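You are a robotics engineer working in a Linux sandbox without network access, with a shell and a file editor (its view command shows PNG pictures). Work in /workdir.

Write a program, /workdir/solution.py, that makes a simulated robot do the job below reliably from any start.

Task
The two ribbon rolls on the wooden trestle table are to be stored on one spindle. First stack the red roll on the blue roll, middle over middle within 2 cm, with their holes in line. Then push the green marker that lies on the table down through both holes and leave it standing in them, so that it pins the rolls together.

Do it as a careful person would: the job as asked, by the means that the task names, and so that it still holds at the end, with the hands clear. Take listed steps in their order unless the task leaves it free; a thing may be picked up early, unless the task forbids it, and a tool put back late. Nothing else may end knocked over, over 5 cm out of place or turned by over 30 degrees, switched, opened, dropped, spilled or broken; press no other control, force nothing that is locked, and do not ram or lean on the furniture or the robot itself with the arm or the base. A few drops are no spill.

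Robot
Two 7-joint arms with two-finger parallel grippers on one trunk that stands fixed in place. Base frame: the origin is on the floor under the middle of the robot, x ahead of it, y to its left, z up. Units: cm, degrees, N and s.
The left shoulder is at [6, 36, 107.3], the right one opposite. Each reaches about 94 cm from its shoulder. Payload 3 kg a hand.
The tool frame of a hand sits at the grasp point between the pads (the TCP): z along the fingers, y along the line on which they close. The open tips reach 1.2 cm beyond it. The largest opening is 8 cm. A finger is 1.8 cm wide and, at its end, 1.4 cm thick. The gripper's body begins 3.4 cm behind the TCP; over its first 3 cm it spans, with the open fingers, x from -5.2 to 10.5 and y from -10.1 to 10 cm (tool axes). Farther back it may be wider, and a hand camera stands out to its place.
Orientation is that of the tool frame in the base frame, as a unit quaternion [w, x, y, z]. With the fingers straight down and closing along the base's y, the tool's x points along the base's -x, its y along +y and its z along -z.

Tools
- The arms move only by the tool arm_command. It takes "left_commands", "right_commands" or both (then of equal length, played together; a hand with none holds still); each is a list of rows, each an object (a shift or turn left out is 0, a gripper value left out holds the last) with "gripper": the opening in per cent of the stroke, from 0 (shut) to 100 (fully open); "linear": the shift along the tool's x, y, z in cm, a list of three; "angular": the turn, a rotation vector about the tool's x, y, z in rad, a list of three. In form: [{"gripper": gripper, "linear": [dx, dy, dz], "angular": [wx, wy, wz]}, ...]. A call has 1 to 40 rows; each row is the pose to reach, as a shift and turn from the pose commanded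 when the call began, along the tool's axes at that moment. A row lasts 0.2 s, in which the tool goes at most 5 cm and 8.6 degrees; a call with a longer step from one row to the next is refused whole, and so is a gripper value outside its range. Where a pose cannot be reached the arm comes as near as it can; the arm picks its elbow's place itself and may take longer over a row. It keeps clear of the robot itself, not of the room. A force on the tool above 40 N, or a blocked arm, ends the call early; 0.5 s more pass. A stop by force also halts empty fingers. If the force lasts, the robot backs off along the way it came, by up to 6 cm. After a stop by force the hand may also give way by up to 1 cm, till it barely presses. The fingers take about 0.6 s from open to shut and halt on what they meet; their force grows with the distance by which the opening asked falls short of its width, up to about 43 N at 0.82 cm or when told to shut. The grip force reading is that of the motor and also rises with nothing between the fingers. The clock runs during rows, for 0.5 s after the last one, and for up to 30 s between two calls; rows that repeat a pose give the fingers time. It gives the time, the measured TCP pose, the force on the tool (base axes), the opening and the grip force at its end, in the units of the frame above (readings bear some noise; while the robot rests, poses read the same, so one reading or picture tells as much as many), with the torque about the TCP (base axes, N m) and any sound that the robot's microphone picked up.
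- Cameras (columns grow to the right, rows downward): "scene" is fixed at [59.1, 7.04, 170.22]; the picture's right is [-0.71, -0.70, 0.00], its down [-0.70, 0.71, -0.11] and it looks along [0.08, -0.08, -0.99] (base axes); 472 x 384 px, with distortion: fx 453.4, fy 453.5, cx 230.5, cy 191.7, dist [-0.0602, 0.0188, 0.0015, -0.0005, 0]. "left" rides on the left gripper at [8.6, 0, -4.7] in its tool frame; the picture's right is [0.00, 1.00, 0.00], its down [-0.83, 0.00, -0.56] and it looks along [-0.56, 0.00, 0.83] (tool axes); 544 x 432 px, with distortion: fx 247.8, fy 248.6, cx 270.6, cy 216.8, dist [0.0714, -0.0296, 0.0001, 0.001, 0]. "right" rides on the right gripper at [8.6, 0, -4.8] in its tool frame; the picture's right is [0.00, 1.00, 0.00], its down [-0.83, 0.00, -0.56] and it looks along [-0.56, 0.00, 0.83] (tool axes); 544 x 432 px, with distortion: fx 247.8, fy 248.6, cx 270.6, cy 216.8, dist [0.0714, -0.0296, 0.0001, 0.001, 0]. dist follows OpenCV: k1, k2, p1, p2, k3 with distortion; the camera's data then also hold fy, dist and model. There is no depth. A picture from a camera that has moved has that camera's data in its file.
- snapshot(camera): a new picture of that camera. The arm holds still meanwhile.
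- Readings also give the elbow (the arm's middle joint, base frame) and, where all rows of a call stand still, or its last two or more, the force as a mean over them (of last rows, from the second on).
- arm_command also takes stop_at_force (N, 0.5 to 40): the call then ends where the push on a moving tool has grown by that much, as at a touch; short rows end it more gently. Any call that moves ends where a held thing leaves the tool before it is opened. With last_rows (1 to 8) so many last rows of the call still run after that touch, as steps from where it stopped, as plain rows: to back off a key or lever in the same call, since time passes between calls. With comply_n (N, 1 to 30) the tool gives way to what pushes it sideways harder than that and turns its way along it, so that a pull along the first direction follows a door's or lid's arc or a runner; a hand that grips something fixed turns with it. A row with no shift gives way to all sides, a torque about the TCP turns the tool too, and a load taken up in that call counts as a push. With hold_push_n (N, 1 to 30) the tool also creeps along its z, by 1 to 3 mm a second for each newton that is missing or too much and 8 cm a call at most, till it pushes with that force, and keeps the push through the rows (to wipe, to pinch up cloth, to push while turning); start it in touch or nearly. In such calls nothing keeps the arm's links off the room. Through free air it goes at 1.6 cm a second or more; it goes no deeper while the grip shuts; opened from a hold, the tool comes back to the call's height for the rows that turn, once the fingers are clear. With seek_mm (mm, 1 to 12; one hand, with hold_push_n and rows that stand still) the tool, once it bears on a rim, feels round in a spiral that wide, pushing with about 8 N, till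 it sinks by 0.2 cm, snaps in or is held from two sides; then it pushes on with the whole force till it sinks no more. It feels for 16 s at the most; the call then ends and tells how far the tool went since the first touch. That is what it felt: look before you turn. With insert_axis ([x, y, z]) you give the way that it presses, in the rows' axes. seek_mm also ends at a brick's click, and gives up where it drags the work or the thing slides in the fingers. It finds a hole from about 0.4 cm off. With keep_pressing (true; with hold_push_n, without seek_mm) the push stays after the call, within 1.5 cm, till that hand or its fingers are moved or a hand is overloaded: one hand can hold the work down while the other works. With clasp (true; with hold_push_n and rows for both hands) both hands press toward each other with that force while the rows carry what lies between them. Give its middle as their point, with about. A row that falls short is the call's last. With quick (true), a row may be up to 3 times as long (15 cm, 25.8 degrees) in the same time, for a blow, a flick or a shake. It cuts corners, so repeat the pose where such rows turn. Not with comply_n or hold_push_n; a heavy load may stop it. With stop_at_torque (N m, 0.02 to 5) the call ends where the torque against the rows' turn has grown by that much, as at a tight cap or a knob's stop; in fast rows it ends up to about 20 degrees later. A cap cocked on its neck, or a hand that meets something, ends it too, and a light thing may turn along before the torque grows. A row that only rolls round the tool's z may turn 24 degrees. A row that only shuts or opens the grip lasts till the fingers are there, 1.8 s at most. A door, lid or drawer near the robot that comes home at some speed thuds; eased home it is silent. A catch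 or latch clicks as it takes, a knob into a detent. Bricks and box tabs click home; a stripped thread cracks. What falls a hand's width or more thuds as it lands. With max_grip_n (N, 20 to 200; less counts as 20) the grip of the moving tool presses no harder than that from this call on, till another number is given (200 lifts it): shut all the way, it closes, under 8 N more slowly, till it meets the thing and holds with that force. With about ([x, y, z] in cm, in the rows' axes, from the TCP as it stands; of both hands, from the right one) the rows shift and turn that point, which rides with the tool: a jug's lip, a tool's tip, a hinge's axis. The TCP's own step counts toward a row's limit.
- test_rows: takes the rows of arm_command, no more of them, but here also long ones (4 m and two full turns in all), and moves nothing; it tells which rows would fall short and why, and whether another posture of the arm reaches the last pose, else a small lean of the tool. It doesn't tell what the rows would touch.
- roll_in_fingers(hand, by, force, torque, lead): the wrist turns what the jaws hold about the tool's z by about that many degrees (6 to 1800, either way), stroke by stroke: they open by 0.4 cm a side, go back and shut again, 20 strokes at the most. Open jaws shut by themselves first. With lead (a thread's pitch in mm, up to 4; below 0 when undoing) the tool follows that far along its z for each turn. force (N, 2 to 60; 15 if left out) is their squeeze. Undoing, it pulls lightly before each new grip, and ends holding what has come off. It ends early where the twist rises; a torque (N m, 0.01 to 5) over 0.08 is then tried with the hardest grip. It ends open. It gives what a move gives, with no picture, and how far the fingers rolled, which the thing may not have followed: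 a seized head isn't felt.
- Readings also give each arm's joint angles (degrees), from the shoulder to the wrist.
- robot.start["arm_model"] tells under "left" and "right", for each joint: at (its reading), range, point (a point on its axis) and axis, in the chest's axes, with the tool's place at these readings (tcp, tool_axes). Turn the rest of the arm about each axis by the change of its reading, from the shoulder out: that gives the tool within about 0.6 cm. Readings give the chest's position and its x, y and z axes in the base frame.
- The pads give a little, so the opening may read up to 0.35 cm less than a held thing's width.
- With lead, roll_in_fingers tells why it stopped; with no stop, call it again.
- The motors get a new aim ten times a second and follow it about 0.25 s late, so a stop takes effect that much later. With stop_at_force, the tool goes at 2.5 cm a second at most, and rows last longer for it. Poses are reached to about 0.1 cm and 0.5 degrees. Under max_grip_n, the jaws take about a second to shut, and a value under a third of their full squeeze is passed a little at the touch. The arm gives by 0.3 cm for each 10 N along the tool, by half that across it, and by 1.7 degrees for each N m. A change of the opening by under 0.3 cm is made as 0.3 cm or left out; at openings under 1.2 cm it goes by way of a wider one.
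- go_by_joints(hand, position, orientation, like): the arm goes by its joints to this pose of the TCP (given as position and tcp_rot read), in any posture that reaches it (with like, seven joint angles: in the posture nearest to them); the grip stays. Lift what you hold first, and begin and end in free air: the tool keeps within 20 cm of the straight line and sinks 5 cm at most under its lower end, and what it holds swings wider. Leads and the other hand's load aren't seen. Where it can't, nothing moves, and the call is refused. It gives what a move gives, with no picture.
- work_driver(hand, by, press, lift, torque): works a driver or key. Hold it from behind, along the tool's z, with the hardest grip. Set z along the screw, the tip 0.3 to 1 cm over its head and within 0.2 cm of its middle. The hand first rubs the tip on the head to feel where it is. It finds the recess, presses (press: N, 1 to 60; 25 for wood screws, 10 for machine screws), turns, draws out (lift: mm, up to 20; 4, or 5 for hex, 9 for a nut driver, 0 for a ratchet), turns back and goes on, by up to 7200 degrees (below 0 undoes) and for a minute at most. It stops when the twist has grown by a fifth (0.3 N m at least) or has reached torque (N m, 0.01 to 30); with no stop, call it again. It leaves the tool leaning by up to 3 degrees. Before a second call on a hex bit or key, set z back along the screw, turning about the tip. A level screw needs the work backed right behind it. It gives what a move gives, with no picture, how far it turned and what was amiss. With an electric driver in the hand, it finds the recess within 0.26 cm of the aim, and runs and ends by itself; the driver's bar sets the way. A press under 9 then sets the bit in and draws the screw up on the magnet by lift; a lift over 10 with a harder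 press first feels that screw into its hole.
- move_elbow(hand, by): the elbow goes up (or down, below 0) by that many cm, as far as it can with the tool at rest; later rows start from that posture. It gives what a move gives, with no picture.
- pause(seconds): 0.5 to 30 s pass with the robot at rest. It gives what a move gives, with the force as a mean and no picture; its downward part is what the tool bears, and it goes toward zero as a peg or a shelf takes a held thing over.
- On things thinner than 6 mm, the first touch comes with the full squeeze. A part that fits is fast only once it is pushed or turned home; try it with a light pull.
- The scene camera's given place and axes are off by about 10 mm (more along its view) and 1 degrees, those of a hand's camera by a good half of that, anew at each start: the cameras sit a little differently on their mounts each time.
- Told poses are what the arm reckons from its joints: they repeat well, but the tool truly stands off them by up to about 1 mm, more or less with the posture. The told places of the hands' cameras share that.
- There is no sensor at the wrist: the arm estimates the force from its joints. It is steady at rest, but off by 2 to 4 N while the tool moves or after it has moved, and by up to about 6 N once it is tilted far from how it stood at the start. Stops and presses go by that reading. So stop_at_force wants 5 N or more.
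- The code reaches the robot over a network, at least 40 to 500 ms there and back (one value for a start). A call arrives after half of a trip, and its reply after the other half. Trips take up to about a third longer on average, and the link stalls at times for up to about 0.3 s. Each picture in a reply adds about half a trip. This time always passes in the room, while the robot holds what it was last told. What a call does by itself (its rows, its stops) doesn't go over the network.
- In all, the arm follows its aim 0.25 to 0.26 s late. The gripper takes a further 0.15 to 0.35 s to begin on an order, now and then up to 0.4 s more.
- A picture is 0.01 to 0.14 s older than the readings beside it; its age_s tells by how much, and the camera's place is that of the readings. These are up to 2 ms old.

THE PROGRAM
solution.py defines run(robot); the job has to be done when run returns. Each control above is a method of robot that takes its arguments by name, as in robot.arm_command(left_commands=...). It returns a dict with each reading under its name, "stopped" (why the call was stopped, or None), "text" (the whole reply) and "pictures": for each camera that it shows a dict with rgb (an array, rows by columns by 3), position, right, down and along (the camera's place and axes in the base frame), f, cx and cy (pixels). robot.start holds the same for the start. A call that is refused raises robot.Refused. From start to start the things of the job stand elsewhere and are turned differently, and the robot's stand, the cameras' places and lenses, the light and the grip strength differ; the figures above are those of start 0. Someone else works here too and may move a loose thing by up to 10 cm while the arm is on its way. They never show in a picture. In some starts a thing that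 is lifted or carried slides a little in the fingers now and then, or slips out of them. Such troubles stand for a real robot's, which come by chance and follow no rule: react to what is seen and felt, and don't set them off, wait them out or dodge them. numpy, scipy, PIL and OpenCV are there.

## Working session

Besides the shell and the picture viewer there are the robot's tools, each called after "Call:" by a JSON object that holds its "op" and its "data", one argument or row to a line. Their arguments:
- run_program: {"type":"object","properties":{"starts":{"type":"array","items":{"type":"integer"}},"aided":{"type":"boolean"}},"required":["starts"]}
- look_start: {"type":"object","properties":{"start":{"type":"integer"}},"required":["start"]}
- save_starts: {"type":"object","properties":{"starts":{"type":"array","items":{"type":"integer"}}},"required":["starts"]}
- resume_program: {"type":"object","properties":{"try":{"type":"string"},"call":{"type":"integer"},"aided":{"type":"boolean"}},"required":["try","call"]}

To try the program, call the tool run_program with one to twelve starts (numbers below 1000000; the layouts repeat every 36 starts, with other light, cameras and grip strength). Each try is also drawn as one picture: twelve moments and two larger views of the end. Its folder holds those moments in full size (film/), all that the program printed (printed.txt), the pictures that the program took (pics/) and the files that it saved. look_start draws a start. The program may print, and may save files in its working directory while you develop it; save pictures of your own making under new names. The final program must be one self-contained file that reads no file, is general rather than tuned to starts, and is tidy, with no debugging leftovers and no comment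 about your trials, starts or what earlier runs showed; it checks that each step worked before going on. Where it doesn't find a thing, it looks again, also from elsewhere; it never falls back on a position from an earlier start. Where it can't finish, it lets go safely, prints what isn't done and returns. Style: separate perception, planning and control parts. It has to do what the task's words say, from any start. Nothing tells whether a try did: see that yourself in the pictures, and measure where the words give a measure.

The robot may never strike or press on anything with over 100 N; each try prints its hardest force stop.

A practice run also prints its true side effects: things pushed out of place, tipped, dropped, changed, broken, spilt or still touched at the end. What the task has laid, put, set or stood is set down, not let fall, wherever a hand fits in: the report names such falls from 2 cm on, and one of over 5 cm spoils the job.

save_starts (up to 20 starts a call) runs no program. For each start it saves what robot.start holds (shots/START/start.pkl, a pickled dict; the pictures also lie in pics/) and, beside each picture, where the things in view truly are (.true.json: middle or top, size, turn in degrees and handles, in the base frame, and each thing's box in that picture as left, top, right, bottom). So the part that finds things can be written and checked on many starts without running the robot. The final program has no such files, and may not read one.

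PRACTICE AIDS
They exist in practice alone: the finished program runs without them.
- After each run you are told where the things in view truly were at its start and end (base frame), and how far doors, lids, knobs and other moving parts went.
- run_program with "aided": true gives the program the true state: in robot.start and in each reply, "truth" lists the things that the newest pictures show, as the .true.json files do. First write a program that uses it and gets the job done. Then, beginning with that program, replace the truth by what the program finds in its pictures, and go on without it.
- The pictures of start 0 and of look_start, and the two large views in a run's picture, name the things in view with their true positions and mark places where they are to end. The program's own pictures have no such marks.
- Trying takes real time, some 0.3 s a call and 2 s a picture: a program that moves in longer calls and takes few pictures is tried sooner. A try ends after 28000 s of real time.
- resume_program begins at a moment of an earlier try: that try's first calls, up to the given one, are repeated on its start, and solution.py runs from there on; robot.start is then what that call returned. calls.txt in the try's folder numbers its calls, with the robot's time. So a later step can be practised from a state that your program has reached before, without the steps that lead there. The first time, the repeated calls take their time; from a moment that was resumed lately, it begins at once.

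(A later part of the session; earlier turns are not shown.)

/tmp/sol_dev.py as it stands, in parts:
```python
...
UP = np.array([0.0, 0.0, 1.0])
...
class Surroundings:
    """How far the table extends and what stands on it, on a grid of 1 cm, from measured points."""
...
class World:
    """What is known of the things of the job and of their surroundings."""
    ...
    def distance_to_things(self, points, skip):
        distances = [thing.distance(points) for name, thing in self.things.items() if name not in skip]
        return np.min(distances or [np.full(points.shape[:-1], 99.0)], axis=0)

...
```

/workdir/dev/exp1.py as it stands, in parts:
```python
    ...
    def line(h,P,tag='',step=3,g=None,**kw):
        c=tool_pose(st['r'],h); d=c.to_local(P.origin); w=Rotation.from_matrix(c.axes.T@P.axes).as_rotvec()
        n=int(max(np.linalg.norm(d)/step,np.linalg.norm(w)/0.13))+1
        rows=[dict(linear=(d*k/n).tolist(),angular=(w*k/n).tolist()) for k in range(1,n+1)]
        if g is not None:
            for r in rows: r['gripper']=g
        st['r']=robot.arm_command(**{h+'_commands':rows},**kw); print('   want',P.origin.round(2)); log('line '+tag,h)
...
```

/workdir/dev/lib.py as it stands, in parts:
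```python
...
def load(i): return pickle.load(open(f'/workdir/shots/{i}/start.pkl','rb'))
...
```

```bash
cd /workdir && cat src/c_roll.py src/d_marker.py
```

```text
def ring_candidates(view, middle, reach, colour, normal=UP, count=4):
    """Places in a plane where the picture has the two circles of a roll's face, the best first."""
    step = 0.1 if reach < 15 and view.pixel_size(middle) < 0.12 else 0.2
    points, rgb, seen = view.flatten(middle, reach + 4.5, step, normal)
    rgb = cv2.GaussianBlur(rgb, (0, 0), 0.12 / step)
    edges = edge_field(rgb, 50.0 * step) * seen[..., None]
    ticks = np.arange(-round(4.4 / step), round(4.4 / step) + 1) * step
    radius, angle = np.hypot(*np.meshgrid(ticks, ticks)), np.arctan2(*np.meshgrid(ticks, ticks)[::-1])

    def average(image, kernel, factor=1.0):
        return cv2.filter2D(image, -1, (kernel * factor / kernel.sum()).astype(np.float32))

    def roundness(size):
        band = np.exp(-0.5 * ((radius - size) / 0.1) ** 2)
        return average(edges[..., 0], band, np.cos(2 * angle)) + average(edges[..., 1], band, np.sin(2 * angle))

    coloured = average((tint(rgb, colour) > 0.05).astype(np.float32) * seen.astype(np.float32),
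                       (radius > HOLE_RADIUS) & (radius < ROLL_RADIUS))
    score = np.sqrt(np.maximum(roundness(HOLE_RADIUS), 0) * np.maximum(roundness(ROLL_RADIUS), 0))
    score *= 0.6 + 0.4 * coloured
    peaks = (score == ndimage.maximum_filter(score, int(1.0 / step))) & (score > 0.1)
    peaks &= np.linalg.norm(points - middle, axis=-1) <= reach
    return points[peaks][np.argsort(-score[peaks])[:count]]


def fit_roll(view, guess, may_lean=False):
    """Fit the rim and the hole of a roll's upper face. Gives the roll and the share of edge found."""
    count = 60
    first, second = plane_axes(guess.axis)
    ring = spokes(guess.axis, count)
    radii = np.repeat([HOLE_RADIUS, ROLL_RADIUS], count)[:, None]

    def leaned(parameters):
        return turn(parameters[3] * first + parameters[4] * second)

    def outline(parameters):
        outward = np.tile(ring @ leaned(parameters).T, (2, 1))
        return parameters[:3] + radii * outward, outward

    give = 0.5 if may_lean else 1e-4
    wide = max(2.0, 0.3 / view.pixel_size(guess.point))
    parameters, on_edge = fit_outline(view, outline, [*guess.point, 0, 0], np.array([3, 3, 3, give, give]),
                                      (wide, wide, max(1.5, wide / 2), 1.5))
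    support = min(on_edge[:count].mean(), on_edge[count:].mean() + 0.15)
    return Roll(parameters[:3], leaned(parameters) @ guess.axis), support


def roll_has_colour(view, roll, colour):
    """Whether the face has the colour or, where it glares, the wall that shows has."""
    ring = spokes(roll.axis, 40)
    face = np.stack([roll.point + size * ring for size in (1.8, 2.4, 3.0)])
    rgb = view.sample(view.project(face))
    coloured = tint(rgb, colour) > 0.05
    if coloured.mean() > 0.5:
        return True
    facing = ring @ unit(view.pose.origin - roll.point) > 0.2
    if not facing.any() or (coloured | (rgb.min(axis=-1) > 0.6 * rgb.max(axis=-1))).mean() < 0.8:
        return False
    wall = np.stack([roll.point + ROLL_RADIUS * ring[facing] - depth * roll.axis for depth in (0.8, 1.6)])
    return (tint(view.sample(view.project(wall)), colour) > 0.05).mean() > 0.5


def best_roll(view, colours, guesses, least, may_lean=False):
    """Of the rolls fitted from the guesses, the one with the most edge, if that is enough. It must have
    one of the colours; None stands for a roll whose colour can't be told."""
    best, best_support = None, least
    for guess in guesses:
        roll, support = fit_roll(view, guess, may_lean)
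        colour = next((colour for colour in ROLLS if roll_has_colour(view, roll, colour)), None)
        if support > best_support and colour in colours:
            best, best_support = roll, support
            if support > 0.85:
                break
    return best


def find_roll(view, colour, middle, reach):
    """The level roll of that colour whose face lies within `reach` of `middle`, about at its height.
    Where its place is known closely, glare may hide the colour."""
    guesses = [Roll(place, UP) for place in ring_candidates(view, middle, reach, colour)]
    return best_roll(view, {colour, None} if reach < ROLL_RADIUS else {colour}, guesses, 0.6)


def find_leaning_roll(view, colour, middle, reach):
    """The roll of that colour within about `reach` of `middle`, whose face may be far from level."""
    patches = find_patches(view, colour, middle, reach + 7) if reach > ROLL_RADIUS else []
    places = [points.mean(axis=0) for points, area in patches if 15 < area < 90] or [middle]
    normals = [turn(lean * heading(azimuth)) @ UP for lean in np.radians([17, 33])
               for azimuth in np.radians(np.arange(0, 360, 30))]
    guesses = (Roll(found, normal) for place, normal in product(places, normals)
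               for found in ring_candidates(view, place, 2.5, colour, normal, count=1))
    return best_roll(view, {colour}, guesses, 0.7, may_lean=True)


def find_held_roll(view, tool, last):
    """The red roll between the fingers, which may have slid or swung since it was `last` known."""
    jaw = tool.axes[:, 1]
    for pitch in np.radians([0, 12, -12, 24, -24, 36, -36]):
        normal = turn(pitch * jaw) @ last.axis
        for drop in (0.0, 0.5, 1.0, -0.5):
            for place in ring_candidates(view, last.point - drop * normal, 1.8, "red", normal, count=1):
                roll, support = fit_roll(view, Roll(place, normal), may_lean=True)
                if support > 0.7 and abs((roll.point - tool.origin) @ jaw) < 0.8:
                    return roll
    return None


def find_lower_roll(view, upper):
    """The blue roll under the red one, from the foot of its wall where that faces the camera."""
    ring = spokes(UP, 72)
    ring = ring[ring @ unit((view.pose.origin - upper.point) * [1, 1, 0]) > 0.4]
    level = upper.point[2] - 2 * ROLL_HEIGHT
    blue = (100 * np.clip(tint(cv2.GaussianBlur(view.rgb, (0, 0), 0.7), "blue"), -0.2, 0.2)).astype(np.float32)

    def outline(place):
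        return np.append(place, level) + ROLL_RADIUS * ring, ring

    wide = 1.0 / view.pixel_size(upper.point)
    place, on_edge = fit_outline(view, outline, upper.point[:2], 2.0, (wide, wide / 2, 2.0), blue, -1)
    return Roll(np.append(place, level + ROLL_HEIGHT), UP) if on_edge.mean() > 0.6 else None


def find_lying_marker(view, middle, reach):
    """The green rod of the marker's size that lies in the level plane through `middle`."""
    best, best_miss = None, 1.5
    for body, area in find_patches(view, "green", middle, reach + MARKER_LENGTH / 2 + 1):
        centroid = body.mean(axis=0)
        axis = np.linalg.svd(body - centroid, full_matrices=False)[2][0]
        along = (body - centroid) @ axis
        low, high = along.min(), along.max()
        spread = np.std((body - centroid) @ np.cross(UP, axis))
        miss = abs(high - low - MARKER_LENGTH + 0.2)
        if miss < best_miss and 0.7 < area / (high - low) < 2.4 and spread < 0.75:
            pointed = 1 if np.sum(along > high - 1.5) < np.sum(along < low + 1.5) else -1
            best, best_miss = Marker(centroid + axis * ((low + high) / 2 + 0.15 * pointed), pointed * axis), miss
    return best


def marker_outline(markers, eye, stations):
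    """For a batch of markers, the points of the outline as seen from `eye`, at these distances from
    the middle toward the tip, and the directions that lead out of it there."""
    half = MARKER_LENGTH / 2

    def radius(at):
        return np.interp(at, [-half, -half + 0.6, -1.5, -1.1, half - MARKER_CONE, half],
                         MARKER_RADIUS * np.array([0.7, 1.07, 1.07, 1.0, 1.0, 0.06]))[:, None]

    point, axis = markers.point[:, None], markers.axis[:, None]
    aside = unit(np.cross(axis, point - eye))
    spine, taper = point + stations[:, None] * axis, (radius(stations - 0.05) - radius(stations + 0.05)) / 0.1
    return (np.concatenate([spine + side * radius(stations) * aside for side in (1, -1)], axis=1),
            np.concatenate([unit(side * aside + taper * axis) for side in (1, -1)], axis=1))


class MarkerMatch:
    """Scores poses of the marker by how well a stretch of it agrees with a picture: green within the
    outline and none outside it or past the stretch's end, and an edge along it. The best score is 1."""

    def __init__(self, view, sense, stretch):
        self.view, self.sense = view, sense
        self.stations = sense * (MARKER_LENGTH / 2 - stretch)
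        smooth = cv2.GaussianBlur(view.rgb, (0, 0), 0.9)
        self.green = np.clip(0.5 + 12 * tint(smooth, "green"), 0, 1).astype(np.float32)
        self.edges = cv2.GaussianBlur(edge_field(smooth, 6.0), (0, 0), 0.7)

    def scores(self, markers):
        view = self.view
        points, outward = marker_outline(markers, view.pose.origin, self.stations)
        inside, outside = view.project(points - 0.2 * outward), view.project(points + 0.2 * outward)
        steps = self.sense * np.array([-0.5, -0.25, 0.25, 0.5])[:, None]
        at_end = view.sample(view.project(markers.end(self.sense)[:, None] + steps * markers.axis[:, None]), self.green)
        x, y = np.moveaxis(unit(outside - inside + 1e-9), -1, 0)
        edges = view.sample((inside + outside) / 2, self.edges)
        along_outline = (view.sample(inside, self.green) - view.sample(outside, self.green)
                         + edges[..., 0] * (x * x - y * y) + edges[..., 1] * 2 * x * y)
        return 0.45 * np.mean(along_outline * view.shows(outside), axis=1) + at_end @ [0.05, 0.05, -0.05, -0.05]

    def search(self, build, ticks, reluctance=0.0):
        """The best of the markers that `build` makes from a grid of values, which is then made finer.
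        `reluctance` is what each value costs. Gives the marker, its values and its score."""
        for _ in range(3):
            values = np.stack(np.meshgrid(*ticks), axis=-1).reshape(-1, len(ticks))
            markers = build(*values.T[..., None])
            scores = self.scores(markers) - np.sum(np.abs(values) * reluctance, axis=1)
            best = int(np.argmax(scores))
            ticks = [value + np.linspace(-1, 1, 7) * (old[1] - old[0]) for value, old in zip(values[best], ticks)]
        return Marker(markers.point[best], markers.axis[best]), values[best], float(scores[best])


def marker_through(end, other_point, sense):
    """The marker that has that end at a place and passes through another point."""
    outward = unit(end - other_point)
    return Marker(end - MARKER_LENGTH / 2 * outward, sense * outward)


def find_held_marker(view, tool, last, sense):
    """The marker between the fingers, as that hand's camera sees it. This gives only the direction in
    which the free end lies. Its weight can draw the marker out of the fingers or swing it away from
    the camera, so a marker that seems shorter than it `last` was is taken to have swung."""
    eye, pinch, jaw = view.pose.origin, last.nearest_to(tool.origin), tool.axes[:, 1]
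    reach = np.linalg.norm(last.end(sense) - pinch)

    def on_axis(slide, aside):
        return last.end(sense) + slide * sense * last.axis + aside * jaw

    def build(slide, aside, farther):
        end = on_axis(slide, aside)
        return marker_through(end + farther * unit(end - eye), pinch, sense)

    def outline(values):
        stations = sense * (MARKER_LENGTH / 2 - np.linspace(0.15, 4.0, 32))
        return [part[0] for part in marker_outline(build(*values[:, None, None]), eye, stations)]

    ticks = np.arange(3.5, MARKER_LENGTH, 0.12) - reach, np.linspace(-0.32, 0.32, 9), np.linspace(-3, 4, 8)
    _, values, score = MarkerMatch(view, sense, np.linspace(0.15, 3.0, 14)).search(build, ticks, [0.01, 0, 0.02])
    if score < 0.35:
        return None
    slide, aside, _ = fit_outline(view, outline, values, np.array([1, 1, 2]), (4, 3, 2, 1.5))[0]
    swung = np.linspace(0, 6, 61)[:, None]
    reaches = np.linalg.norm(build(slide, aside, swung).end(sense) - pinch, axis=1)
    return build(slide, aside, swung[np.argmin(np.abs(reaches + 0.15 - reach))] if slide < -0.3 else 0.0)


def find_marker_from_side(view, tool, last, sense, other_eye):
    """The marker between the fingers, as the free hand's camera sees it from the side. Its free end
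    lies on the line from `other_eye` through the place where the `last` marker has it."""
    pinch, normal = last.nearest_to(tool.origin), np.cross(tool.axes[:, 1], last.axis)
    reach = np.linalg.norm(last.end(sense) - pinch)
    stretch = np.linspace(0.8, MARKER_LENGTH - 0.8, 30)

    def build(farther, sink):
        end = last.end(sense) + farther * unit(last.end(sense) - other_eye)
        return marker_through(end, pinch + sink * normal, sense)

    match = MarkerMatch(view, sense, stretch[np.abs(stretch - reach) > 1.5])
    marker, _, score = match.search(build, (np.arange(-6, 6, 0.15), np.arange(-1.5, 1.6, 0.15)))
    return marker if score > 0.25 else None


def find_standing_marker(view, stack):
    """The marker standing on the table in the hole of the stack, with either end down."""
    first, second = plane_axes(UP)
    play = HOLE_RADIUS - MARKER_RADIUS
    ticks = np.linspace(-play, play, 11), np.linspace(-play, play, 11), np.linspace(-1.6, 0.8, 7)

    def search(down):
        def build(x, y, foot):
            offset = np.clip(x, -play, play) * first + np.clip(y, -play, play) * second
            return marker_through(stack.point - 2 * ROLL_HEIGHT * UP + foot * offset, stack.point + offset, down)

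        stretch = np.linspace(0.2, MARKER_LENGTH - 2 * ROLL_HEIGHT - 0.3, 24)
        return MarkerMatch(view, -down, stretch).search(build, ticks)

    marker, _, score = max(search(1), search(-1), key=lambda found: found[2])
    return marker if score > 0.6 else None


def find_leaning_marker(view, roll, table):
    """The marker with one end on the table and its body resting on the rim of a roll."""
    rise = roll.point[2] - table - MARKER_RADIUS
    ticks = np.radians(np.arange(0, 360, 8)), np.radians(np.arange(-60, 61, 5)), np.arange(4.0, 13.1)

    def search(down):
        def build(around, askew, run):
            foot = roll.point - rise * UP + ROLL_RADIUS * heading(around) + run * heading(around + askew)
            slope = np.arctan2(rise, run) + np.arcsin(MARKER_RADIUS / np.hypot(rise, run))
            return marker_through(foot, foot - heading(around + askew) + np.tan(slope) * UP, down)

        return MarkerMatch(view, down, np.linspace(0.4, MARKER_LENGTH - 0.4, 14)).search(build, ticks)

    marker, _, score = max(search(1), search(-1), key=lambda found: found[2])
    return marker if score > 0.6 else None
```

```bash
cd /workdir && cat src/e_stereo.py src/f_calib.py src/f_world.py src/g_arm.py
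```

```text
def finger_free(view):
    """The part of a hand camera's picture in which the fingers don't show while they are nearly shut."""
    rows, columns = np.indices(view.rgb.shape[:2])
    below = (rows - view.centre[1]) / view.focal[1]
    aside = np.abs(columns - view.centre[0]) / view.focal[0]
    return (below < 0.23) | (aside > 0.19 + 0.52 * below)


def measure_depth(reference, others, table):
    """Points in space for the textured pixels of a picture, by comparing it with pictures taken a
    few cm beside it on level planes from below the table to high above it.
    Also gives the area that each point stands for."""
    height = reference.pose.origin[2] - table
    levels = reference.pose.origin[2] - 1 / np.linspace(1 / (height + 7), 1 / (height - 28), 110)
    rows, columns = np.indices(reference.rgb.shape[:2])
    matrix = np.array([[reference.focal[0], 0, reference.centre[0]], [0, reference.focal[1], reference.centre[1]],
                       [0, 0, 1]])
    pixels = np.stack([columns, rows], axis=-1).reshape(-1, 1, 2).astype(np.float32)
    rays = cv2.undistortPoints(pixels, matrix, reference.distortion).reshape(*rows.shape, 2)
    rays = np.dstack([rays, np.ones(rows.shape)]) @ reference.pose.axes.T
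    rays /= np.maximum(-rays[..., 2:], 0.2)

    def detail(view):
        grey = np.log(view.rgb.mean(axis=-1) + 15)
        return cv2.GaussianBlur(grey, (0, 0), 0.8) - cv2.GaussianBlur(grey, (0, 0), 3.0)

    def window(image):
        return cv2.blur(image, (9, 9))

    own = detail(reference)
    energy = window(own * own)
    coarse = cv2.resize(rays, None, fx=0.125, fy=0.125, interpolation=cv2.INTER_AREA)
    details = [np.where(finger_free(other), detail(other), np.float32(0)) for other in others]

    def match(other, theirs, level):
        pixels = other.project(reference.pose.origin + (reference.pose.origin[2] - level) * coarse)
        warped = other.sample(cv2.resize(pixels.astype(np.float32), rows.shape[::-1]), theirs)
        return 2 * window(own * warped) / (energy + window(warped * warped) + 2e-5)

    per_cent = np.empty((*rows.shape, len(levels)), np.int8)
    for k, level in enumerate(levels):
        per_cent[..., k] = 100 * np.min([match(*pair, level) for pair in zip(others, details)], axis=0)
    best, peak = per_cent.argmax(axis=-1), per_cent.max(axis=-1)
    np.put_along_axis(per_cent, np.clip(best[..., None] + np.arange(-4, 5), 0, len(levels) - 1), 0, axis=-1)
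    sure = (peak >= 70) & (per_cent.max(axis=-1) <= peak - 12) & (best > 0) & (best < len(levels) - 1)
    sure &= finger_free(reference)
    points = reference.pose.origin + (reference.pose.origin[2] - levels[best])[..., None] * rays
    return points[sure], (np.linalg.norm(points[sure] - reference.pose.origin, axis=1) / reference.focal[0]) ** 2


class Surroundings:
    """How far the table extends and what stands on it, on a grid of 1 cm, from measured points."""
    CORNER = np.array([0.0, -130.0])
    SHAPE = (135, 260, 50)
    LOWEST = 4

    def __init__(self):
        self.covered = np.zeros(self.SHAPE, np.float32)
        self.room = np.full(self.SHAPE, 99.0, np.float32)
        self.inland = np.zeros(self.SHAPE[:2])
        self.bare = np.zeros(self.SHAPE[:2], bool)
        self.table = TABLE_HEIGHT

    def add(self, points, areas, table):
        """Take in the points of one survey."""
        on_table = np.abs(points[:, 2] - table) < 2.5
        level = np.median(points[on_table, 2]) if on_table.any() else table
        cells = np.column_stack([points[:, :2] - self.CORNER, points[:, 2] - level + 0.5])
        covered = np.histogramdd(cells, self.SHAPE, [(0, size) for size in self.SHAPE], weights=areas)[0]
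        self.table, self.covered = table, np.maximum(self.covered, covered)
        solid = (self.covered > 0.15) & (27 * ndimage.uniform_filter(self.covered, 3) > 2.5)
        self.find_top(solid[:, :, 0])
        solid[:, :, :self.LOWEST] = False
        if solid.any():
            columns = np.logical_or.accumulate(solid[:, :, ::-1], axis=2)[:, :, ::-1]
            self.room = ndimage.distance_transform_edt(~columns) - 0.5

    def find_top(self, level):
        labels, count = ndimage.label(ndimage.binary_closing(level, iterations=4))
        if count:
            self.bare = ndimage.binary_fill_holes(labels == 1 + np.argmax(np.bincount(labels.ravel())[1:]))
            hull = cv2.convexHull(np.argwhere(self.bare)[:, ::-1].astype(np.int32))
            self.inland = ndimage.distance_transform_edt(cv2.fillConvexPoly(np.zeros(level.shape, np.uint8), hull, 1))

    def distance(self, points):
        """How far the points are from anything that stands on the table."""
        cells = np.concatenate([points[..., :2] - self.CORNER - 0.5, points[..., 2:] - self.table], axis=-1)
        return ndimage.map_coordinates(self.room, np.moveaxis(cells, -1, 0), order=1, mode="nearest")

    def distance_to_edge(self, point):
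        """How far inside the table's edge a point lies; zero if it isn't over the table."""
        return float(ndimage.map_coordinates(self.inland, (point[:2] - self.CORNER - 0.5)[:, None], order=1)[0])

    def places(self, border):
        """Places where the table was seen, at least that far from its edge."""
        cells = 2 * np.argwhere((self.bare & (self.inland >= border))[::2, ::2])
        return np.column_stack([cells + self.CORNER + 0.5, np.full(len(cells), self.table)])


class Calibration:
    """A Kalman filter over the table's height, the places of the rolls and the way the hand cameras
    sit on their mounts. A roll that lies still and is seen from several sides tells all of them."""
    PLACE = {"red": slice(1, 3), "blue": slice(3, 5)}
    MOUNT = {"left": slice(5, 11), "right": slice(11, 17)}
    ANYWHERE = 100.0

    def __init__(self):
        self.state = np.concatenate([[TABLE_HEIGHT], np.zeros(16)])
        self.covariance = np.diag(np.array([0.12] + 4 * [self.ANYWHERE] + 2 * ([0.3, 0.3, 0.7] + 3 * [0.007])) ** 2)

    @property
    def table(self):
        return float(self.state[0])

    def correct(self, view):
        if view.name in self.MOUNT:
            mount = self.state[self.MOUNT[view.name]]
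            view.pose = Pose(view.told.to_base(mount[:3]), view.told.axes @ turn(mount[3:]))
        return view

    def is_sure_of(self, hand):
        return np.sqrt(np.diag(self.covariance)[self.MOUNT[hand]][:2]).max() < 0.17

    def release(self, colour):
        """Give up what is known of the place of a roll that has moved."""
        place = self.PLACE[colour]
        self.covariance[place, :] = self.covariance[:, place] = 0
        self.covariance[place, place] = self.ANYWHERE ** 2 * np.eye(2)

    def add(self, view, colour, roll, layer):
        """Take in a roll that lies on the table (layer 1) or on the other roll (layer 2).
        Gives the improved roll, or None if the sighting doesn't fit that height."""
        place, seen = self.PLACE[colour], view.pose.to_local(roll.point)
        distance, ray = np.linalg.norm(seen), unit(seen)
        noise = ((0.05 + 0.002 * distance) ** 2 * np.eye(3)
                 + (0.05 + 0.0003 * distance ** 2) ** 2 * np.outer(ray, ray))
        slopes = np.zeros((3, len(self.state)))
        slopes[:, 0], slopes[:, place] = view.pose.axes[2], view.pose.axes[:2].T
        slopes[:, self.MOUNT[view.name]] = np.hstack([-np.eye(3), cross_matrix(seen)])
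        surprise = seen - view.pose.to_local(np.append(self.state[place], self.table + layer * ROLL_HEIGHT))
        for _ in range(2):
            weights = np.linalg.inv(slopes @ self.covariance @ slopes.T + noise)
            if surprise @ weights @ surprise < 16:
                self.update(slopes, weights, surprise)
                self.correct(view)
                return Roll(np.append(self.state[place], self.table + layer * ROLL_HEIGHT), UP)
            self.release(colour)
        return None

    def add_touch(self, height):
        """Take in the height at which the fingertips met the table."""
        weight = 1 / (self.covariance[0, 0] + 0.1 ** 2)
        self.update(np.eye(1, len(self.state)), np.array([[weight]]), np.array([height - self.table]))

    def update(self, slopes, weights, surprise):
        gain = self.covariance @ slopes.T @ weights
        self.state = self.state + gain @ surprise
        self.covariance = self.covariance - gain @ slopes @ self.covariance
        self.covariance = (self.covariance + self.covariance.T) / 2


class World:
    """What is known of the things of the job and of their surroundings."""
    NAMES = ("red", "blue", "marker")

    def __init__(self):
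        self.calibration = Calibration()
        self.surroundings = Surroundings()
        self.things = {}

    @property
    def table(self):
        return self.calibration.table

    def view(self, reply, camera):
        return self.calibration.correct(View(camera, reply["pictures"][camera]))

    def layer(self, roll):
        """1 for a roll that lies on the table, 2 for one that lies on another roll."""
        return int(np.clip(round((roll.point[2] - self.table) / ROLL_HEIGHT), 1, 2))

    def stack_offset(self):
        """How far the red roll lies off the blue one's middle; infinite if it isn't lying on it."""
        red, blue = self.things.get("red"), self.things.get("blue")
        if red is None or blue is None or self.layer(red) != 2 or red.leans:
            return np.inf
        return float(np.linalg.norm((red.point - blue.point)[:2]))

    def is_pinned(self):
        """Whether the marker stands in the holes of both rolls."""
        marker = self.things.get("marker")
        return (marker is not None and self.stack_offset() < 1.6 and abs(marker.axis[2]) > 0.9
                and marker.distance(self.things["red"].point) < HOLE_RADIUS)

    def hole(self):
        """The place on the table under both holes."""
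        return np.append((self.things["red"].point + self.things["blue"].point)[:2] / 2, self.table)

    def distance_to_things(self, points, skip):
        distances = [thing.distance(points) for name, thing in self.things.items() if name not in skip]
        return np.min(distances or [np.full(points.shape[:-1], 99.0)], axis=0)

    def place(self, name, thing):
        """Note where the robot has put a thing, or with None that it is no longer where it was."""
        if name != "marker":
            self.calibration.release(name)
        if thing is None:
            self.things.pop(name, None)
        else:
            self.things[name] = thing

    def add_survey(self, views):
        """Measure the surroundings in a row of pictures, leaving out the things of the job."""
        views = [self.calibration.correct(view) for view in views]
        clouds = [measure_depth(view, (before, after), self.table)
                  for before, view, after in zip(views, views[1:], views[2:])]
        points, areas = map(np.concatenate, zip(*clouds))
        other = (self.distance_to_things(points - 1.5 * UP, ()) > 1.5) | (points[:, 2] < self.table + 1)
        self.surroundings.add(points[other], areas[other], self.table)

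    def sight(self, view, name, around=None, reach=2.5):
        """Look for a thing within `reach` of a place, by default its last one, and note it if found."""
        foot = np.append((self.things[name].point if around is None else around)[:2], self.table)
        if name == "marker":
            thing = self.sight_marker(view, foot, reach)
        else:
            thing = self.sight_leaning_roll(view, name, foot, reach) or self.sight_level_roll(view, name, foot, reach)
        if thing is not None:
            self.things[name] = thing
        return thing

    def sight_marker(self, view, foot, reach):
        """The marker may stand in the stack, lie on the table or lean on a roll."""
        if self.stack_offset() < np.inf and view.name in HANDS:
            marker = find_standing_marker(view, self.things["red"])
            if marker is not None:
                return marker
        marker = find_lying_marker(view, foot + MARKER_RADIUS * UP, reach)
        if marker is not None:
            lines_of_sight = np.linspace(marker.balls()[1:-1, :3], view.pose.origin, 100)
            if self.distance_to_things(lines_of_sight, ("marker",)).min() > 0:
                return marker
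        rolls = [thing for thing in self.things.values() if isinstance(thing, Roll) and view.is_close_to(thing.point)]
        rolls.sort(key=lambda roll: -roll.point[2])
        return next(filter(None, (find_leaning_marker(view, roll, self.table) for roll in rolls)), None)

    def sight_leaning_roll(self, view, colour, foot, reach):
        """A roll that was lost may have come to lean on another thing."""
        if not view.is_close_to(foot) or colour in self.things and not self.things[colour].leans:
            return None
        roll = find_leaning_roll(view, colour, foot + 1.5 * ROLL_HEIGHT * UP, reach)
        if roll is None or self.distance_to_things(roll.balls()[:, :3], (colour,)).min() > ROLL_HEIGHT:
            return None
        return roll if roll.leans else None

    def sight_level_roll(self, view, colour, foot, reach):
        """Only a close view tells whether a roll lies on the table or on the other roll."""
        close = view.is_close_to(foot)
        layer = self.layer(self.things[colour]) if colour in self.things else 1
        for tried in (layer, 3 - layer) if close and colour == "red" else (layer,):
            face = foot + tried * ROLL_HEIGHT * UP
            roll = find_roll(view, colour, face, reach)
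            if roll is not None and view.name in HANDS:
                roll = self.calibration.add(view, colour, roll, self.layer(roll) if close else tried)
            elif roll is not None:
                ray = roll.point - view.pose.origin
                roll = Roll(view.pose.origin + ray * (face[2] - view.pose.origin[2]) / ray[2], UP)
            if roll is not None:
                return roll
        return None

    def sight_known(self, view):
        """Refresh every thing that this picture shows about where it was."""
        for name in list(self.things):
            if view.shows(view.project(self.things[name].point), 10):
                self.sight(view, name, reach=4.5)

    def sight_stack(self, view, reach=2.5):
        """Look at the red roll and, if it lies on the blue one, at that too."""
        red = self.sight(view, "red", reach=reach)
        if red is not None and self.layer(red) == 2:
            blue = find_lower_roll(view, red)
            if blue is not None:
                self.place("blue", blue)
        return red


# ======================================================================================
# Planning
# ======================================================================================

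# Balls (x, y, z, radius) in the tool frame that enclose the gripper's body, its camera and the wrist.
HAND_BALLS = np.array(
    [[0, y, z, 2.3] for y in np.linspace(-8.2, 8.2, 9) for z in (-5.6, -8.4)]
    + [[-4.0, 0, z, 1.8] for z in (-5.4, -7.2)]
    + [[9.1, 0, -6.4, 2.1], [5.5, 0, -8.2, 1.2], [-3, 6.5, -13.3, 2.8], [0, -7.5, -12, 2.5]]
    + [[0, 0, z, 5.0] for z in (-14, -19, -25)])
WHOLE_HAND = np.array([[0, 0, 0, 10.0], [0, 0, -9, 12.5], [0, 0, -20, 8.0]])
ARM_RADII = np.array([6.0, 6.0, 7.0, 7.5, 7.5, 8.0, 7.5])
CAMERA_PLACE = np.array([8.6, 0.0, -4.7])
FULL_OPENING = 8.0


def tip_depth(axes, opening):
    """How far the lowest corner of the fingertips lies under the tool's point."""
    x, y, z = axes[2]
    return 0.9 * abs(x) + (opening / 2 + 1.4) * abs(y) - 1.2 * z


def finger_balls(opening):
    return np.array([[0, side * (opening / 2 + out), z, radius] for side in (-1, 1)
                     for out, z, radius in ((0.7, 0.3, 0.9), (1.6, -2.2, 1.2))])


class Arm:
    """Kinematics of one arm; every method takes a whole batch of postures."""
    STRAIGHT_ELBOW = np.radians(29)

    def __init__(self, start, hand):
        model = start["arm_model"][hand]
        chest = Pose(np.array(start["chest position"]), np.array(start["chest axes"]).T)
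        self.zero = np.radians(model["at"])
        self.low, self.high = np.radians(model["range"]).T
        self.points = chest.to_base(np.array(model["point"]))
        self.axes = unit(np.array(model["axis"]) @ chest.axes.T)
        tool = Rotation.from_matrix(chest.axes @ np.array(model["tool_axes"]).T).as_matrix()
        self.tool = Pose(chest.to_base(np.array(model["tcp"])), tool)
        self.shoulder = self.points[0]
        self.length = np.linalg.norm(np.diff(self.points[[0, 3, 5]], axis=0), axis=1).sum()
        self.wrist = self.tool.to_local(self.points[5])

    def may_reach(self, pose):
        """Whether the arm is long enough for a pose. The wrist lies on a circle round the tool's axis."""
        shoulder = pose.to_local(self.shoulder)
        return np.hypot(np.hypot(*shoulder[:2]) - np.hypot(*self.wrist[:2]), shoulder[2] - self.wrist[2]) < self.length

    def forward(self, postures):
        """The tool's origins and axes, and each joint's point and axis."""
        axes, shift = np.tile(np.eye(3), (len(postures), 1, 1)), np.zeros((len(postures), 3))
        joint_points, joint_axes = [], []
        for point, axis, angle in zip(self.points, self.axes, (postures - self.zero).T):
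            joint_points.append(axes @ point + shift)
            joint_axes.append(axes @ axis)
            cross, angle = cross_matrix(axis), angle[:, None, None]
            axes = axes @ (np.eye(3) + np.sin(angle) * cross + (1 - np.cos(angle)) * (cross @ cross))
            shift = joint_points[-1] - axes @ point
        return (axes @ self.tool.origin + shift, axes @ self.tool.axes,
                np.stack(joint_points, axis=1), np.stack(joint_axes, axis=1))

    def pose(self, posture):
        origins, axes = self.forward(posture[None])[:2]
        return Pose(origins[0], axes[0])

    def balls(self, postures, on_tool):
        """Middles and radii of the balls that enclose the arm, with those given in the tool frame."""
        origins, axes, points, joint_axes = self.forward(postures)
        elbow, wrist = points[:, 3], points[:, 5]
        links = [wrist + 6 * joint_axes[:, 5], wrist - 6 * joint_axes[:, 5],
                 *(wrist + share * (elbow - wrist) for share in (0.25, 0.5, 0.75, 1.0)), (elbow + self.shoulder) / 2]
        tool = origins[:, None] + np.einsum("nij,kj->nki", axes, on_tool[:, :3])
        return np.concatenate([tool, np.stack(links, axis=1)], axis=1), np.concatenate([on_tool[:, 3], ARM_RADII])

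    def margin(self, postures):
        """How far the postures keep from the nearest end of a joint's range."""
        return np.minimum(postures - self.low, self.high - postures).min(axis=-1)

    def inverse(self, origins, axes, seeds, stay=False, lever=30.0):
        """Postures for tool poses and whether they reach them. They keep off the joints' ends and
        have the elbow up or, with `stay`, remain near the seeds. `lever` weighs the orientation."""
        postures = seeds.copy()
        rest = seeds if stay else np.zeros_like(seeds)
        pull = np.full(7, 0.02) if stay else np.array([0, 0, 0.03, 0, 0.008, 0, 0])
        low, high = self.low + 0.45, self.high - 0.45
        for _ in range(40):
            tips, tool, points, joint_axes = self.forward(postures)
            twist = Rotation.from_matrix(axes @ tool.transpose(0, 2, 1)).as_rotvec()
            miss = np.hstack([origins - tips, lever * twist])
            jacobian = np.concatenate([np.cross(joint_axes, tips[:, None] - points), lever * joint_axes], axis=2)
            excess = np.clip(postures, low, high) - postures
            stiffness = 0.3 * (excess != 0)
            damping = 0.05 + 2 * np.linalg.norm(miss, axis=1, keepdims=True)
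            hessian = jacobian @ jacobian.transpose(0, 2, 1) + (pull + stiffness + damping)[:, :, None] * np.eye(7)
            gradient = np.einsum("nij,nj->ni", jacobian, miss) + pull * (rest - postures) + stiffness * excess
            step = np.linalg.solve(hessian, gradient[..., None])[..., 0]
            step *= np.minimum(1, 0.35 / (np.abs(step).max(axis=1, keepdims=True) + 1e-9))
            postures = np.clip(postures + step, self.low, self.high)
            postures[:, 3] = np.maximum(postures[:, 3], self.STRAIGHT_ELBOW)
        return postures, np.linalg.norm(miss, axis=1) < 0.05

    def seeds(self, origins):
        """First guesses for `inverse`: the arm aimed at each place, with the wrist turned in four ways."""
        offset = origins - self.shoulder
        aimed = np.radians([0, 20, 0, 85, 0, 50, 0]) + np.zeros((4, len(origins), 7))
        aimed[:, :, 0] = np.sign(self.axes[0, 2]) * np.arctan2(offset[:, 1], offset[:, 0])
        aimed[:, :, 6] = np.linspace(self.low[6] + 0.6, self.high[6] - 0.6, 4)[:, None]
        return aimed
```

```bash
cd /workdir/dev && cat ed.py lib.py logger.py lg.sh rs.py show.py mk_clouds.py t_map.py; ls /tmp/clouds | wc -l; ls ../runs | tail -20
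```

```text
def sub(path, old, new):
    path='/workdir/src/'+path
    s=open(path).read(); assert s.count(old)==1,(path,old,s.count(old)); open(path,'w').write(s.replace(old,new))
def between(path, first, last, new):
    path='/workdir/src/'+path
    s=open(path).read(); assert s.count(first)==1,(path,first,s.count(first)); a=s.index(first); b=s.index(last,a+1) if last else len(s)
    open(path,'w').write(s[:a]+new+s[b:])
import glob, pickle, json, numpy as np, cv2, os
src=''.join(open(f).read() for f in sorted(glob.glob('/workdir/src/*.py')))
open('/tmp/sol_dev.py','w').write(src)
exec(compile(src,'/tmp/sol_dev.py','exec'))
def load(i): return pickle.load(open(f'/workdir/shots/{i}/start.pkl','rb'))
def truth(i):
    t=json.load(open(f'/workdir/shots/{i}/pics/000_scene.true.json'))['things']
    r=[x for x in t if x['name']=='ribbon roll']; m=[x for x in t if x['name']=='marker'][0]
    return r[0],r[1],m
def picview(path):
    c=json.load(open(path[:-4]+'.json')); c['rgb']=cv2.imread(path)[:,:,::-1]
    return View(os.path.basename(path)[4:-4],c)
np.set_printoptions(precision=2,suppress=True,linewidth=170)
def snaps(run):
    out=[]
    for s in pickle.load(open(f'/workdir/runs/{run}/snaps.pkl','rb'))['snaps']:
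        c=Calibration(); c.state=s['calib']; s['view']=c.correct(View(s['camera'],s['pic']))
        s['pose']=s['tool'] and Pose(*s['tool']); out.append(s)
    return out


# ---- development logger (not part of the final program)
import functools, time as _time
np.set_printoptions(precision=2, suppress=True, linewidth=220)
_log = open('log.txt', 'w')
def _p(*a): print(*a, file=_log, flush=True)
_truth = {}
def _fmt(x):
    if isinstance(x, Thing): return f'{type(x).__name__}({x.point} {x.axis})'
    if isinstance(x, Option): return f'Option({x.hand} {x.pose.origin} z{x.pose.axes[:,2]} q{np.degrees(x.approach).round()} c{x.cost:.1f})'
    if isinstance(x, float): return f'{x:.2f}'
    if isinstance(x, (str, int, bool, type(None))): return str(x)
    if isinstance(x, tuple) and len(x) <= 3 and isinstance(x[-1], float): return ' '.join(str(y) if isinstance(y, np.ndarray) else _fmt(y) for y in x)
    if isinstance(x, View): return x.name
    return '.'
def _wrap(owner, name):
    f = getattr(owner, name) if not isinstance(owner, dict) else owner[name]
    @functools.wraps(f)
    def g(*a, **k):
        t = _time.process_time()
        try: r = f(*a, **k)
        except Setback as e: _p('   !!', name, e); raise
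        _p('   ', name, *[_fmt(x) for x in a[1:] if _fmt(x) != '.'], '->', _fmt(r), f'[{_time.process_time()-t:.1f}s]' if _time.process_time()-t > 1 else '')
        return r
    if isinstance(owner, dict): owner[name] = g
    else: setattr(owner, name, g)
for _n in ('find_marker_from_side', 'find_leaning_marker', 'find_leaning_roll', 'find_held_marker', 'find_held_roll', 'find_lower_roll', 'find_standing_marker'): _wrap(globals(), _n)
_wrap(MarkerMatch, 'search'); _wrap(Planner, 'plan_side_look'); _wrap(World, 'sight'); _wrap(Planner, 'plan_grasp'); _wrap(Mover, 'lower')
for _n in ('survey', 'search', 'fetch', 'stack', 'pin', 'lay_down', 'calibrate'): _wrap(Job, _n)
class _Robot:
    def __init__(self, r): self.r, self.start, self.Refused, self.n = r, r.start, r.Refused, 0; self.job = None
    def __getattr__(self, name):
        def g(**k):
            self.n += 1
            try: r = getattr(self.r, name)(**k)
            except self.Refused as e: _p(self.n, name, 'REFUSED', e); raise
            if name == 'snapshot':
                tr = [(t['centre'], t['yaw'], t['tilt']) for t in r.get('truth', []) if t['name'] in ('ribbon roll', 'marker') and t['centre'][0] < 96]
                _p(self.n, 'snap', k['camera'], tr)
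                j = self.job
                _snaps.append(dict(n=self.n, pic=r['pictures'][k['camera']], camera=k['camera'], truth=r.get('truth'), calib=j.world.calibration.state.copy(), tool=(j.mover.pose.origin, j.mover.pose.axes) if j.mover.hand else None,
                                   load=j.mover.load and (j.mover.load.name, j.mover.load.thing.point, j.mover.load.thing.axis), things={a: (b.point, b.axis) for a, b in j.world.things.items()}))
            elif 'clock' in r:
                h = k.get('hand') or ('left' if 'left_commands' in k else 'right')
                _p(self.n, name[:3], h[0], r['clock'], r[h+'_position'], np.round(r[h+'_joint angles']), 'F', r[h+'_ft_force'], 'w', r[h+'_grip_width'], (r['stopped'] or '')[:75])
            return r
        return g
_snaps = []
def run(robot):
    import pickle
    rb = _Robot(robot); job = Job(rb); rb.job = job
    try: job.run()
    finally:
        _p('calib', job.world.calibration.state[0], job.world.calibration.state[5:])
        s = job.world.surroundings
        pickle.dump(dict(snaps=_snaps, room=s and (s.room < 0).sum(2).astype(np.uint8), inland=s and s.inland.astype(np.float32)), open('snaps.pkl', 'wb'))
# short log: lg.sh RUN [first line] [last line]
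grep -v " go_ " /workdir/runs/$1/log.txt | sed 's/\[ *-\?[0-9]*\. .*\] F/F/; s/stopped in row/stop/; s/(\(left\|right\) hand): the force on the tool changed.*/touch/; s/ \[0. 0. 1.\]//; s/  */ /g' | sed -n "${2:-1},${3:-999}p" | cut -c1-180
"""compact per-run summary: moves of things, drift in the fingers, final tilt"""
from lib import *
import sys
for d in sorted(sum([glob.glob(f'/workdir/runs/{a}*') for a in sys.argv[1:]],[]),key=lambda d:(d.split('_start')[0],int(d.split('start')[1]))):
    run=os.path.basename(d); S=snaps(run); out=[]; last=None; prev={}
    for s in S:
        T=[t for t in s['truth'] or [] if t['name'] in ('ribbon roll','marker') and (t['centre'][0]<97 and t['centre'][1]<35 and abs(t['centre'][2]-83.1)>0.15 or t['name']!='marker')]
        if s['load']:
            nm='marker' if s['load'][0]=='marker' else 'ribbon roll'
            c=[t for t in T if t['name']==nm]
            if c:
                t=min(c,key=lambda t:np.linalg.norm(t['centre']-s['pose'].origin)); l=s['pose'].to_local(np.array(t['centre']))
                if last is not None and np.linalg.norm(l-last)>0.17: out.append(f"#{s['n']} {s['load'][0]} drift {l-last} tilt {t['tilt']}")
                last=l
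        else: last=None
    m=[t for t in S[-1]['truth'] or [] if t['name']=='marker']
    log=open(d+'/log.txt').read()
    print(run,'tilt',[t['tilt'] for t in m],'side looks',log.count('plan_side_look'),'surveys',log.count('survey ->'),'lays',log.count('lay_down ->'),'lowerNone',sum('find_lower' in l and 'None' in l for l in log.split('\n')),*out)
"""show.py cols scale run:n run:n ... -> t.png"""
from lib import *
import sys
ims=[]; cache={}
for a in sys.argv[3:]:
    run,ns=a.split(':'); S=cache.setdefault(run,snaps(run))
    for n in ns.split(','):
        s=[s for s in S if s['n']==int(n)][0]
        im=np.zeros((432,544,3),np.uint8); p=np.asarray(s['pic']['rgb'])[:432,:544,::-1]; im[:p.shape[0],:p.shape[1]]=p
        ims.append(cv2.putText(im,f'{run}:{n}',(4,16),0,0.55,(0,255,255),1))
cols=int(sys.argv[1]); sc=float(sys.argv[2])
while len(ims)%cols: ims.append(ims[0]*0)
cv2.imwrite('/workdir/dev/t.png',cv2.resize(np.vstack([np.hstack(ims[i:i+cols]) for i in range(0,len(ims),cols)]),None,fx=sc,fy=sc,interpolation=cv2.INTER_AREA))
"""depth clouds of every logged survey -> /tmp/clouds/RUN_k.pkl"""
from lib import *
import sys,re
os.makedirs('/tmp/clouds',exist_ok=True)
for d in sorted(sum([glob.glob(f'/workdir/runs/{a}*') for a in sys.argv[1:]],[])):
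    run=os.path.basename(d)
    if not os.path.exists(d+'/snaps.pkl') or os.path.exists(f'/tmp/clouds/{run}.pkl'): continue
    S=snaps(run); ns=[]; ends=[]
    for l in open(d+'/log.txt'):
        m=re.match(r'(\d+) snap',l)
        if m: ns.append(int(m[1]))
        if l.strip().startswith('survey') and '->' in l: ends.append(len(ns))
    out=[]
    for e in ends[:2]:
        c=Calibration(); c.state=S[min(e,len(S)-1)]['calib']; V=[c.correct(s['view']) for s in S[e-9:e]]
        out.append(dict(things=S[min(e,len(S)-1)]['things'],table=c.table,eyes=[v.pose.origin for v in V[1:-1]],clouds=[[x.astype(np.float32) for x in measure_depth(v,(a,b),c.table)] for a,v,b in zip(V,V[1:],V[2:])]))
    pickle.dump(out,open(f'/tmp/clouds/{run}.pkl','wb'))
from lib import *
import sys
ims=[]
for run in sys.argv[1:]:
    d=pickle.load(open(f'/workdir/runs/{run}/snaps.pkl','rb'))
    h,inl=d['room'],d['inland']
    im=cv2.applyColorMap(np.clip(h*7,0,255).astype(np.uint8),cv2.COLORMAP_TURBO); im[h==0]=0; im[(h==0)&(inl>0)]=(70,70,70); im[(h==0)&(inl>=6)]=(110,110,110)
    im=cv2.resize(im,None,fx=3,fy=3,interpolation=cv2.INTER_NEAREST)
    for k,(p,a) in d['snaps'][3]['things'].items():
        c={'red':(0,0,255),'blue':(255,0,0),'marker':(0,255,0)}[k]; f=lambda q:(int((q[1]+130)*3),int(q[0]*3))
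        cv2.line(im,f(p-7*a),f(p+7*a),c,3) if k=='marker' else cv2.circle(im,f(p),10,c,2)
    im=np.ascontiguousarray(im[60:,90:620][::-1,::-1]); cv2.putText(im,run,(5,15),0,0.5,(255,255,255)); ims.append(im)
cols=min(3,len(ims))
while len(ims)%cols: ims.append(ims[0]*0)
cv2.imwrite('t.png',np.vstack([np.hstack(ims[i:i+cols]) for i in range(0,len(ims),cols)]))
31
008_start11
008_start12
008_start13
008_start14
008_start15
008_start16
008_start17
008_start18
008_start4
008_start6
008_start7
009_start12
009_start19
009_start20
009_start21
010_start19
010_start21
010_start22
010_start23
010_start27
```

```bash
cd /workdir/dev && cat > t_vote.py <<'EOF'
from lib import *
import sys
def grids(s):
    S=Surroundings(); w=World(); w.things={k:(Marker if k=='marker' else Roll)(*v) for k,v in s['things'].items()}
    out=[]
    for p,a in s['clouds']:
        other=(w.distance_to_things(p-1.5*UP,())>1.5)|(p[:,2]<s['table']+1); p,a=p[other],a[other]
        on=np.abs(p[:,2]-s['table'])<2.5; level=np.median(p[on,2])
        cells=np.column_stack([p[:,:2]-S.CORNER,p[:,2]-level+0.5])
        out.append(np.histogramdd(cells,S.SHAPE,[(0,n) for n in S.SHAPE],weights=a)[0].astype(np.float32))
    return out
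def heights(solid):
    solid=solid.copy(); solid[:,:,:4]=False
    return np.logical_or.accumulate(solid[:,:,::-1],axis=2).sum(2)
def pic(h,s,label):
    im=cv2.applyColorMap(np.clip(h*7,0,255).astype(np.uint8),cv2.COLORMAP_TURBO); im[h==0]=60
    im=cv2.resize(im,None,fx=3,fy=3,interpolation=cv2.INTER_NEAREST)
    for k,(p,a) in s['things'].items():
        c={'red':(0,0,255),'blue':(255,0,0),'marker':(0,255,0)}[k]; f=lambda q:(int((q[1]+130)*3),int(q[0]*3))
        cv2.line(im,f(p-7*a),f(p+7*a),c,3) if k=='marker' else cv2.circle(im,f(p),10,c,2)
    im=np.ascontiguousarray(im[120:,190:590][::-1,::-1]); cv2.putText(im,label,(5,15),0,0.5,(255,255,255)); return im
rows=[]
for run in sys.argv[1:]:
    s=pickle.load(open(f'/tmp/clouds/{run}.pkl','rb'))[0]
    g=grids(s); cov=sum(g); near=[27*ndimage.uniform_filter(x,3) for x in g]
    old=(cov>0.15)&(sum(near)>2.5)
    votes=sum((n>0.3).astype(int) for n in near)
    v2=old&(votes>=2)
    lab,n=ndimage.label(v2,np.ones((3,3,3))); mv=ndimage.maximum(votes,lab,np.arange(n+1))
    v3=v2&(mv[lab]>=3)
    capped=sum(np.minimum(n,1.0) for n in near)
    c=(cov>0.1)&(capped>2.1)
    rows.append(np.hstack([pic(heights(x),s,run+' '+l) for x,l in ((old,'old'),(v2,'v2'),(v3,'v3'),(c,'cap'))]))
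cv2.imwrite('t.png',np.vstack(rows))
EOF
ls /tmp/clouds | tr '\n' ' '; python3 t_vote.py 010_start27 010_start19 008_start10 007_start0
```

```text
006_start1.pkl 006_start25.pkl 006_start9.pkl 007_start0.pkl 007_start2.pkl 007_start24.pkl 007_start26.pkl 007_start3.pkl 007_start32.pkl 007_start5.pkl 007_start8.pkl 008_start10.pkl 008_start11.pkl 008_start13.pkl 008_start14.pkl 008_start15.pkl 008_start16.pkl 008_start17.pkl 008_start18.pkl 008_start4.pkl 008_start6.pkl 008_start7.pkl 009_start12.pkl 009_start19.pkl 009_start20.pkl 009_start21.pkl 010_start19.pkl 010_start21.pkl 010_start22.pkl 010_start23.pkl 010_start27.pkl 
```

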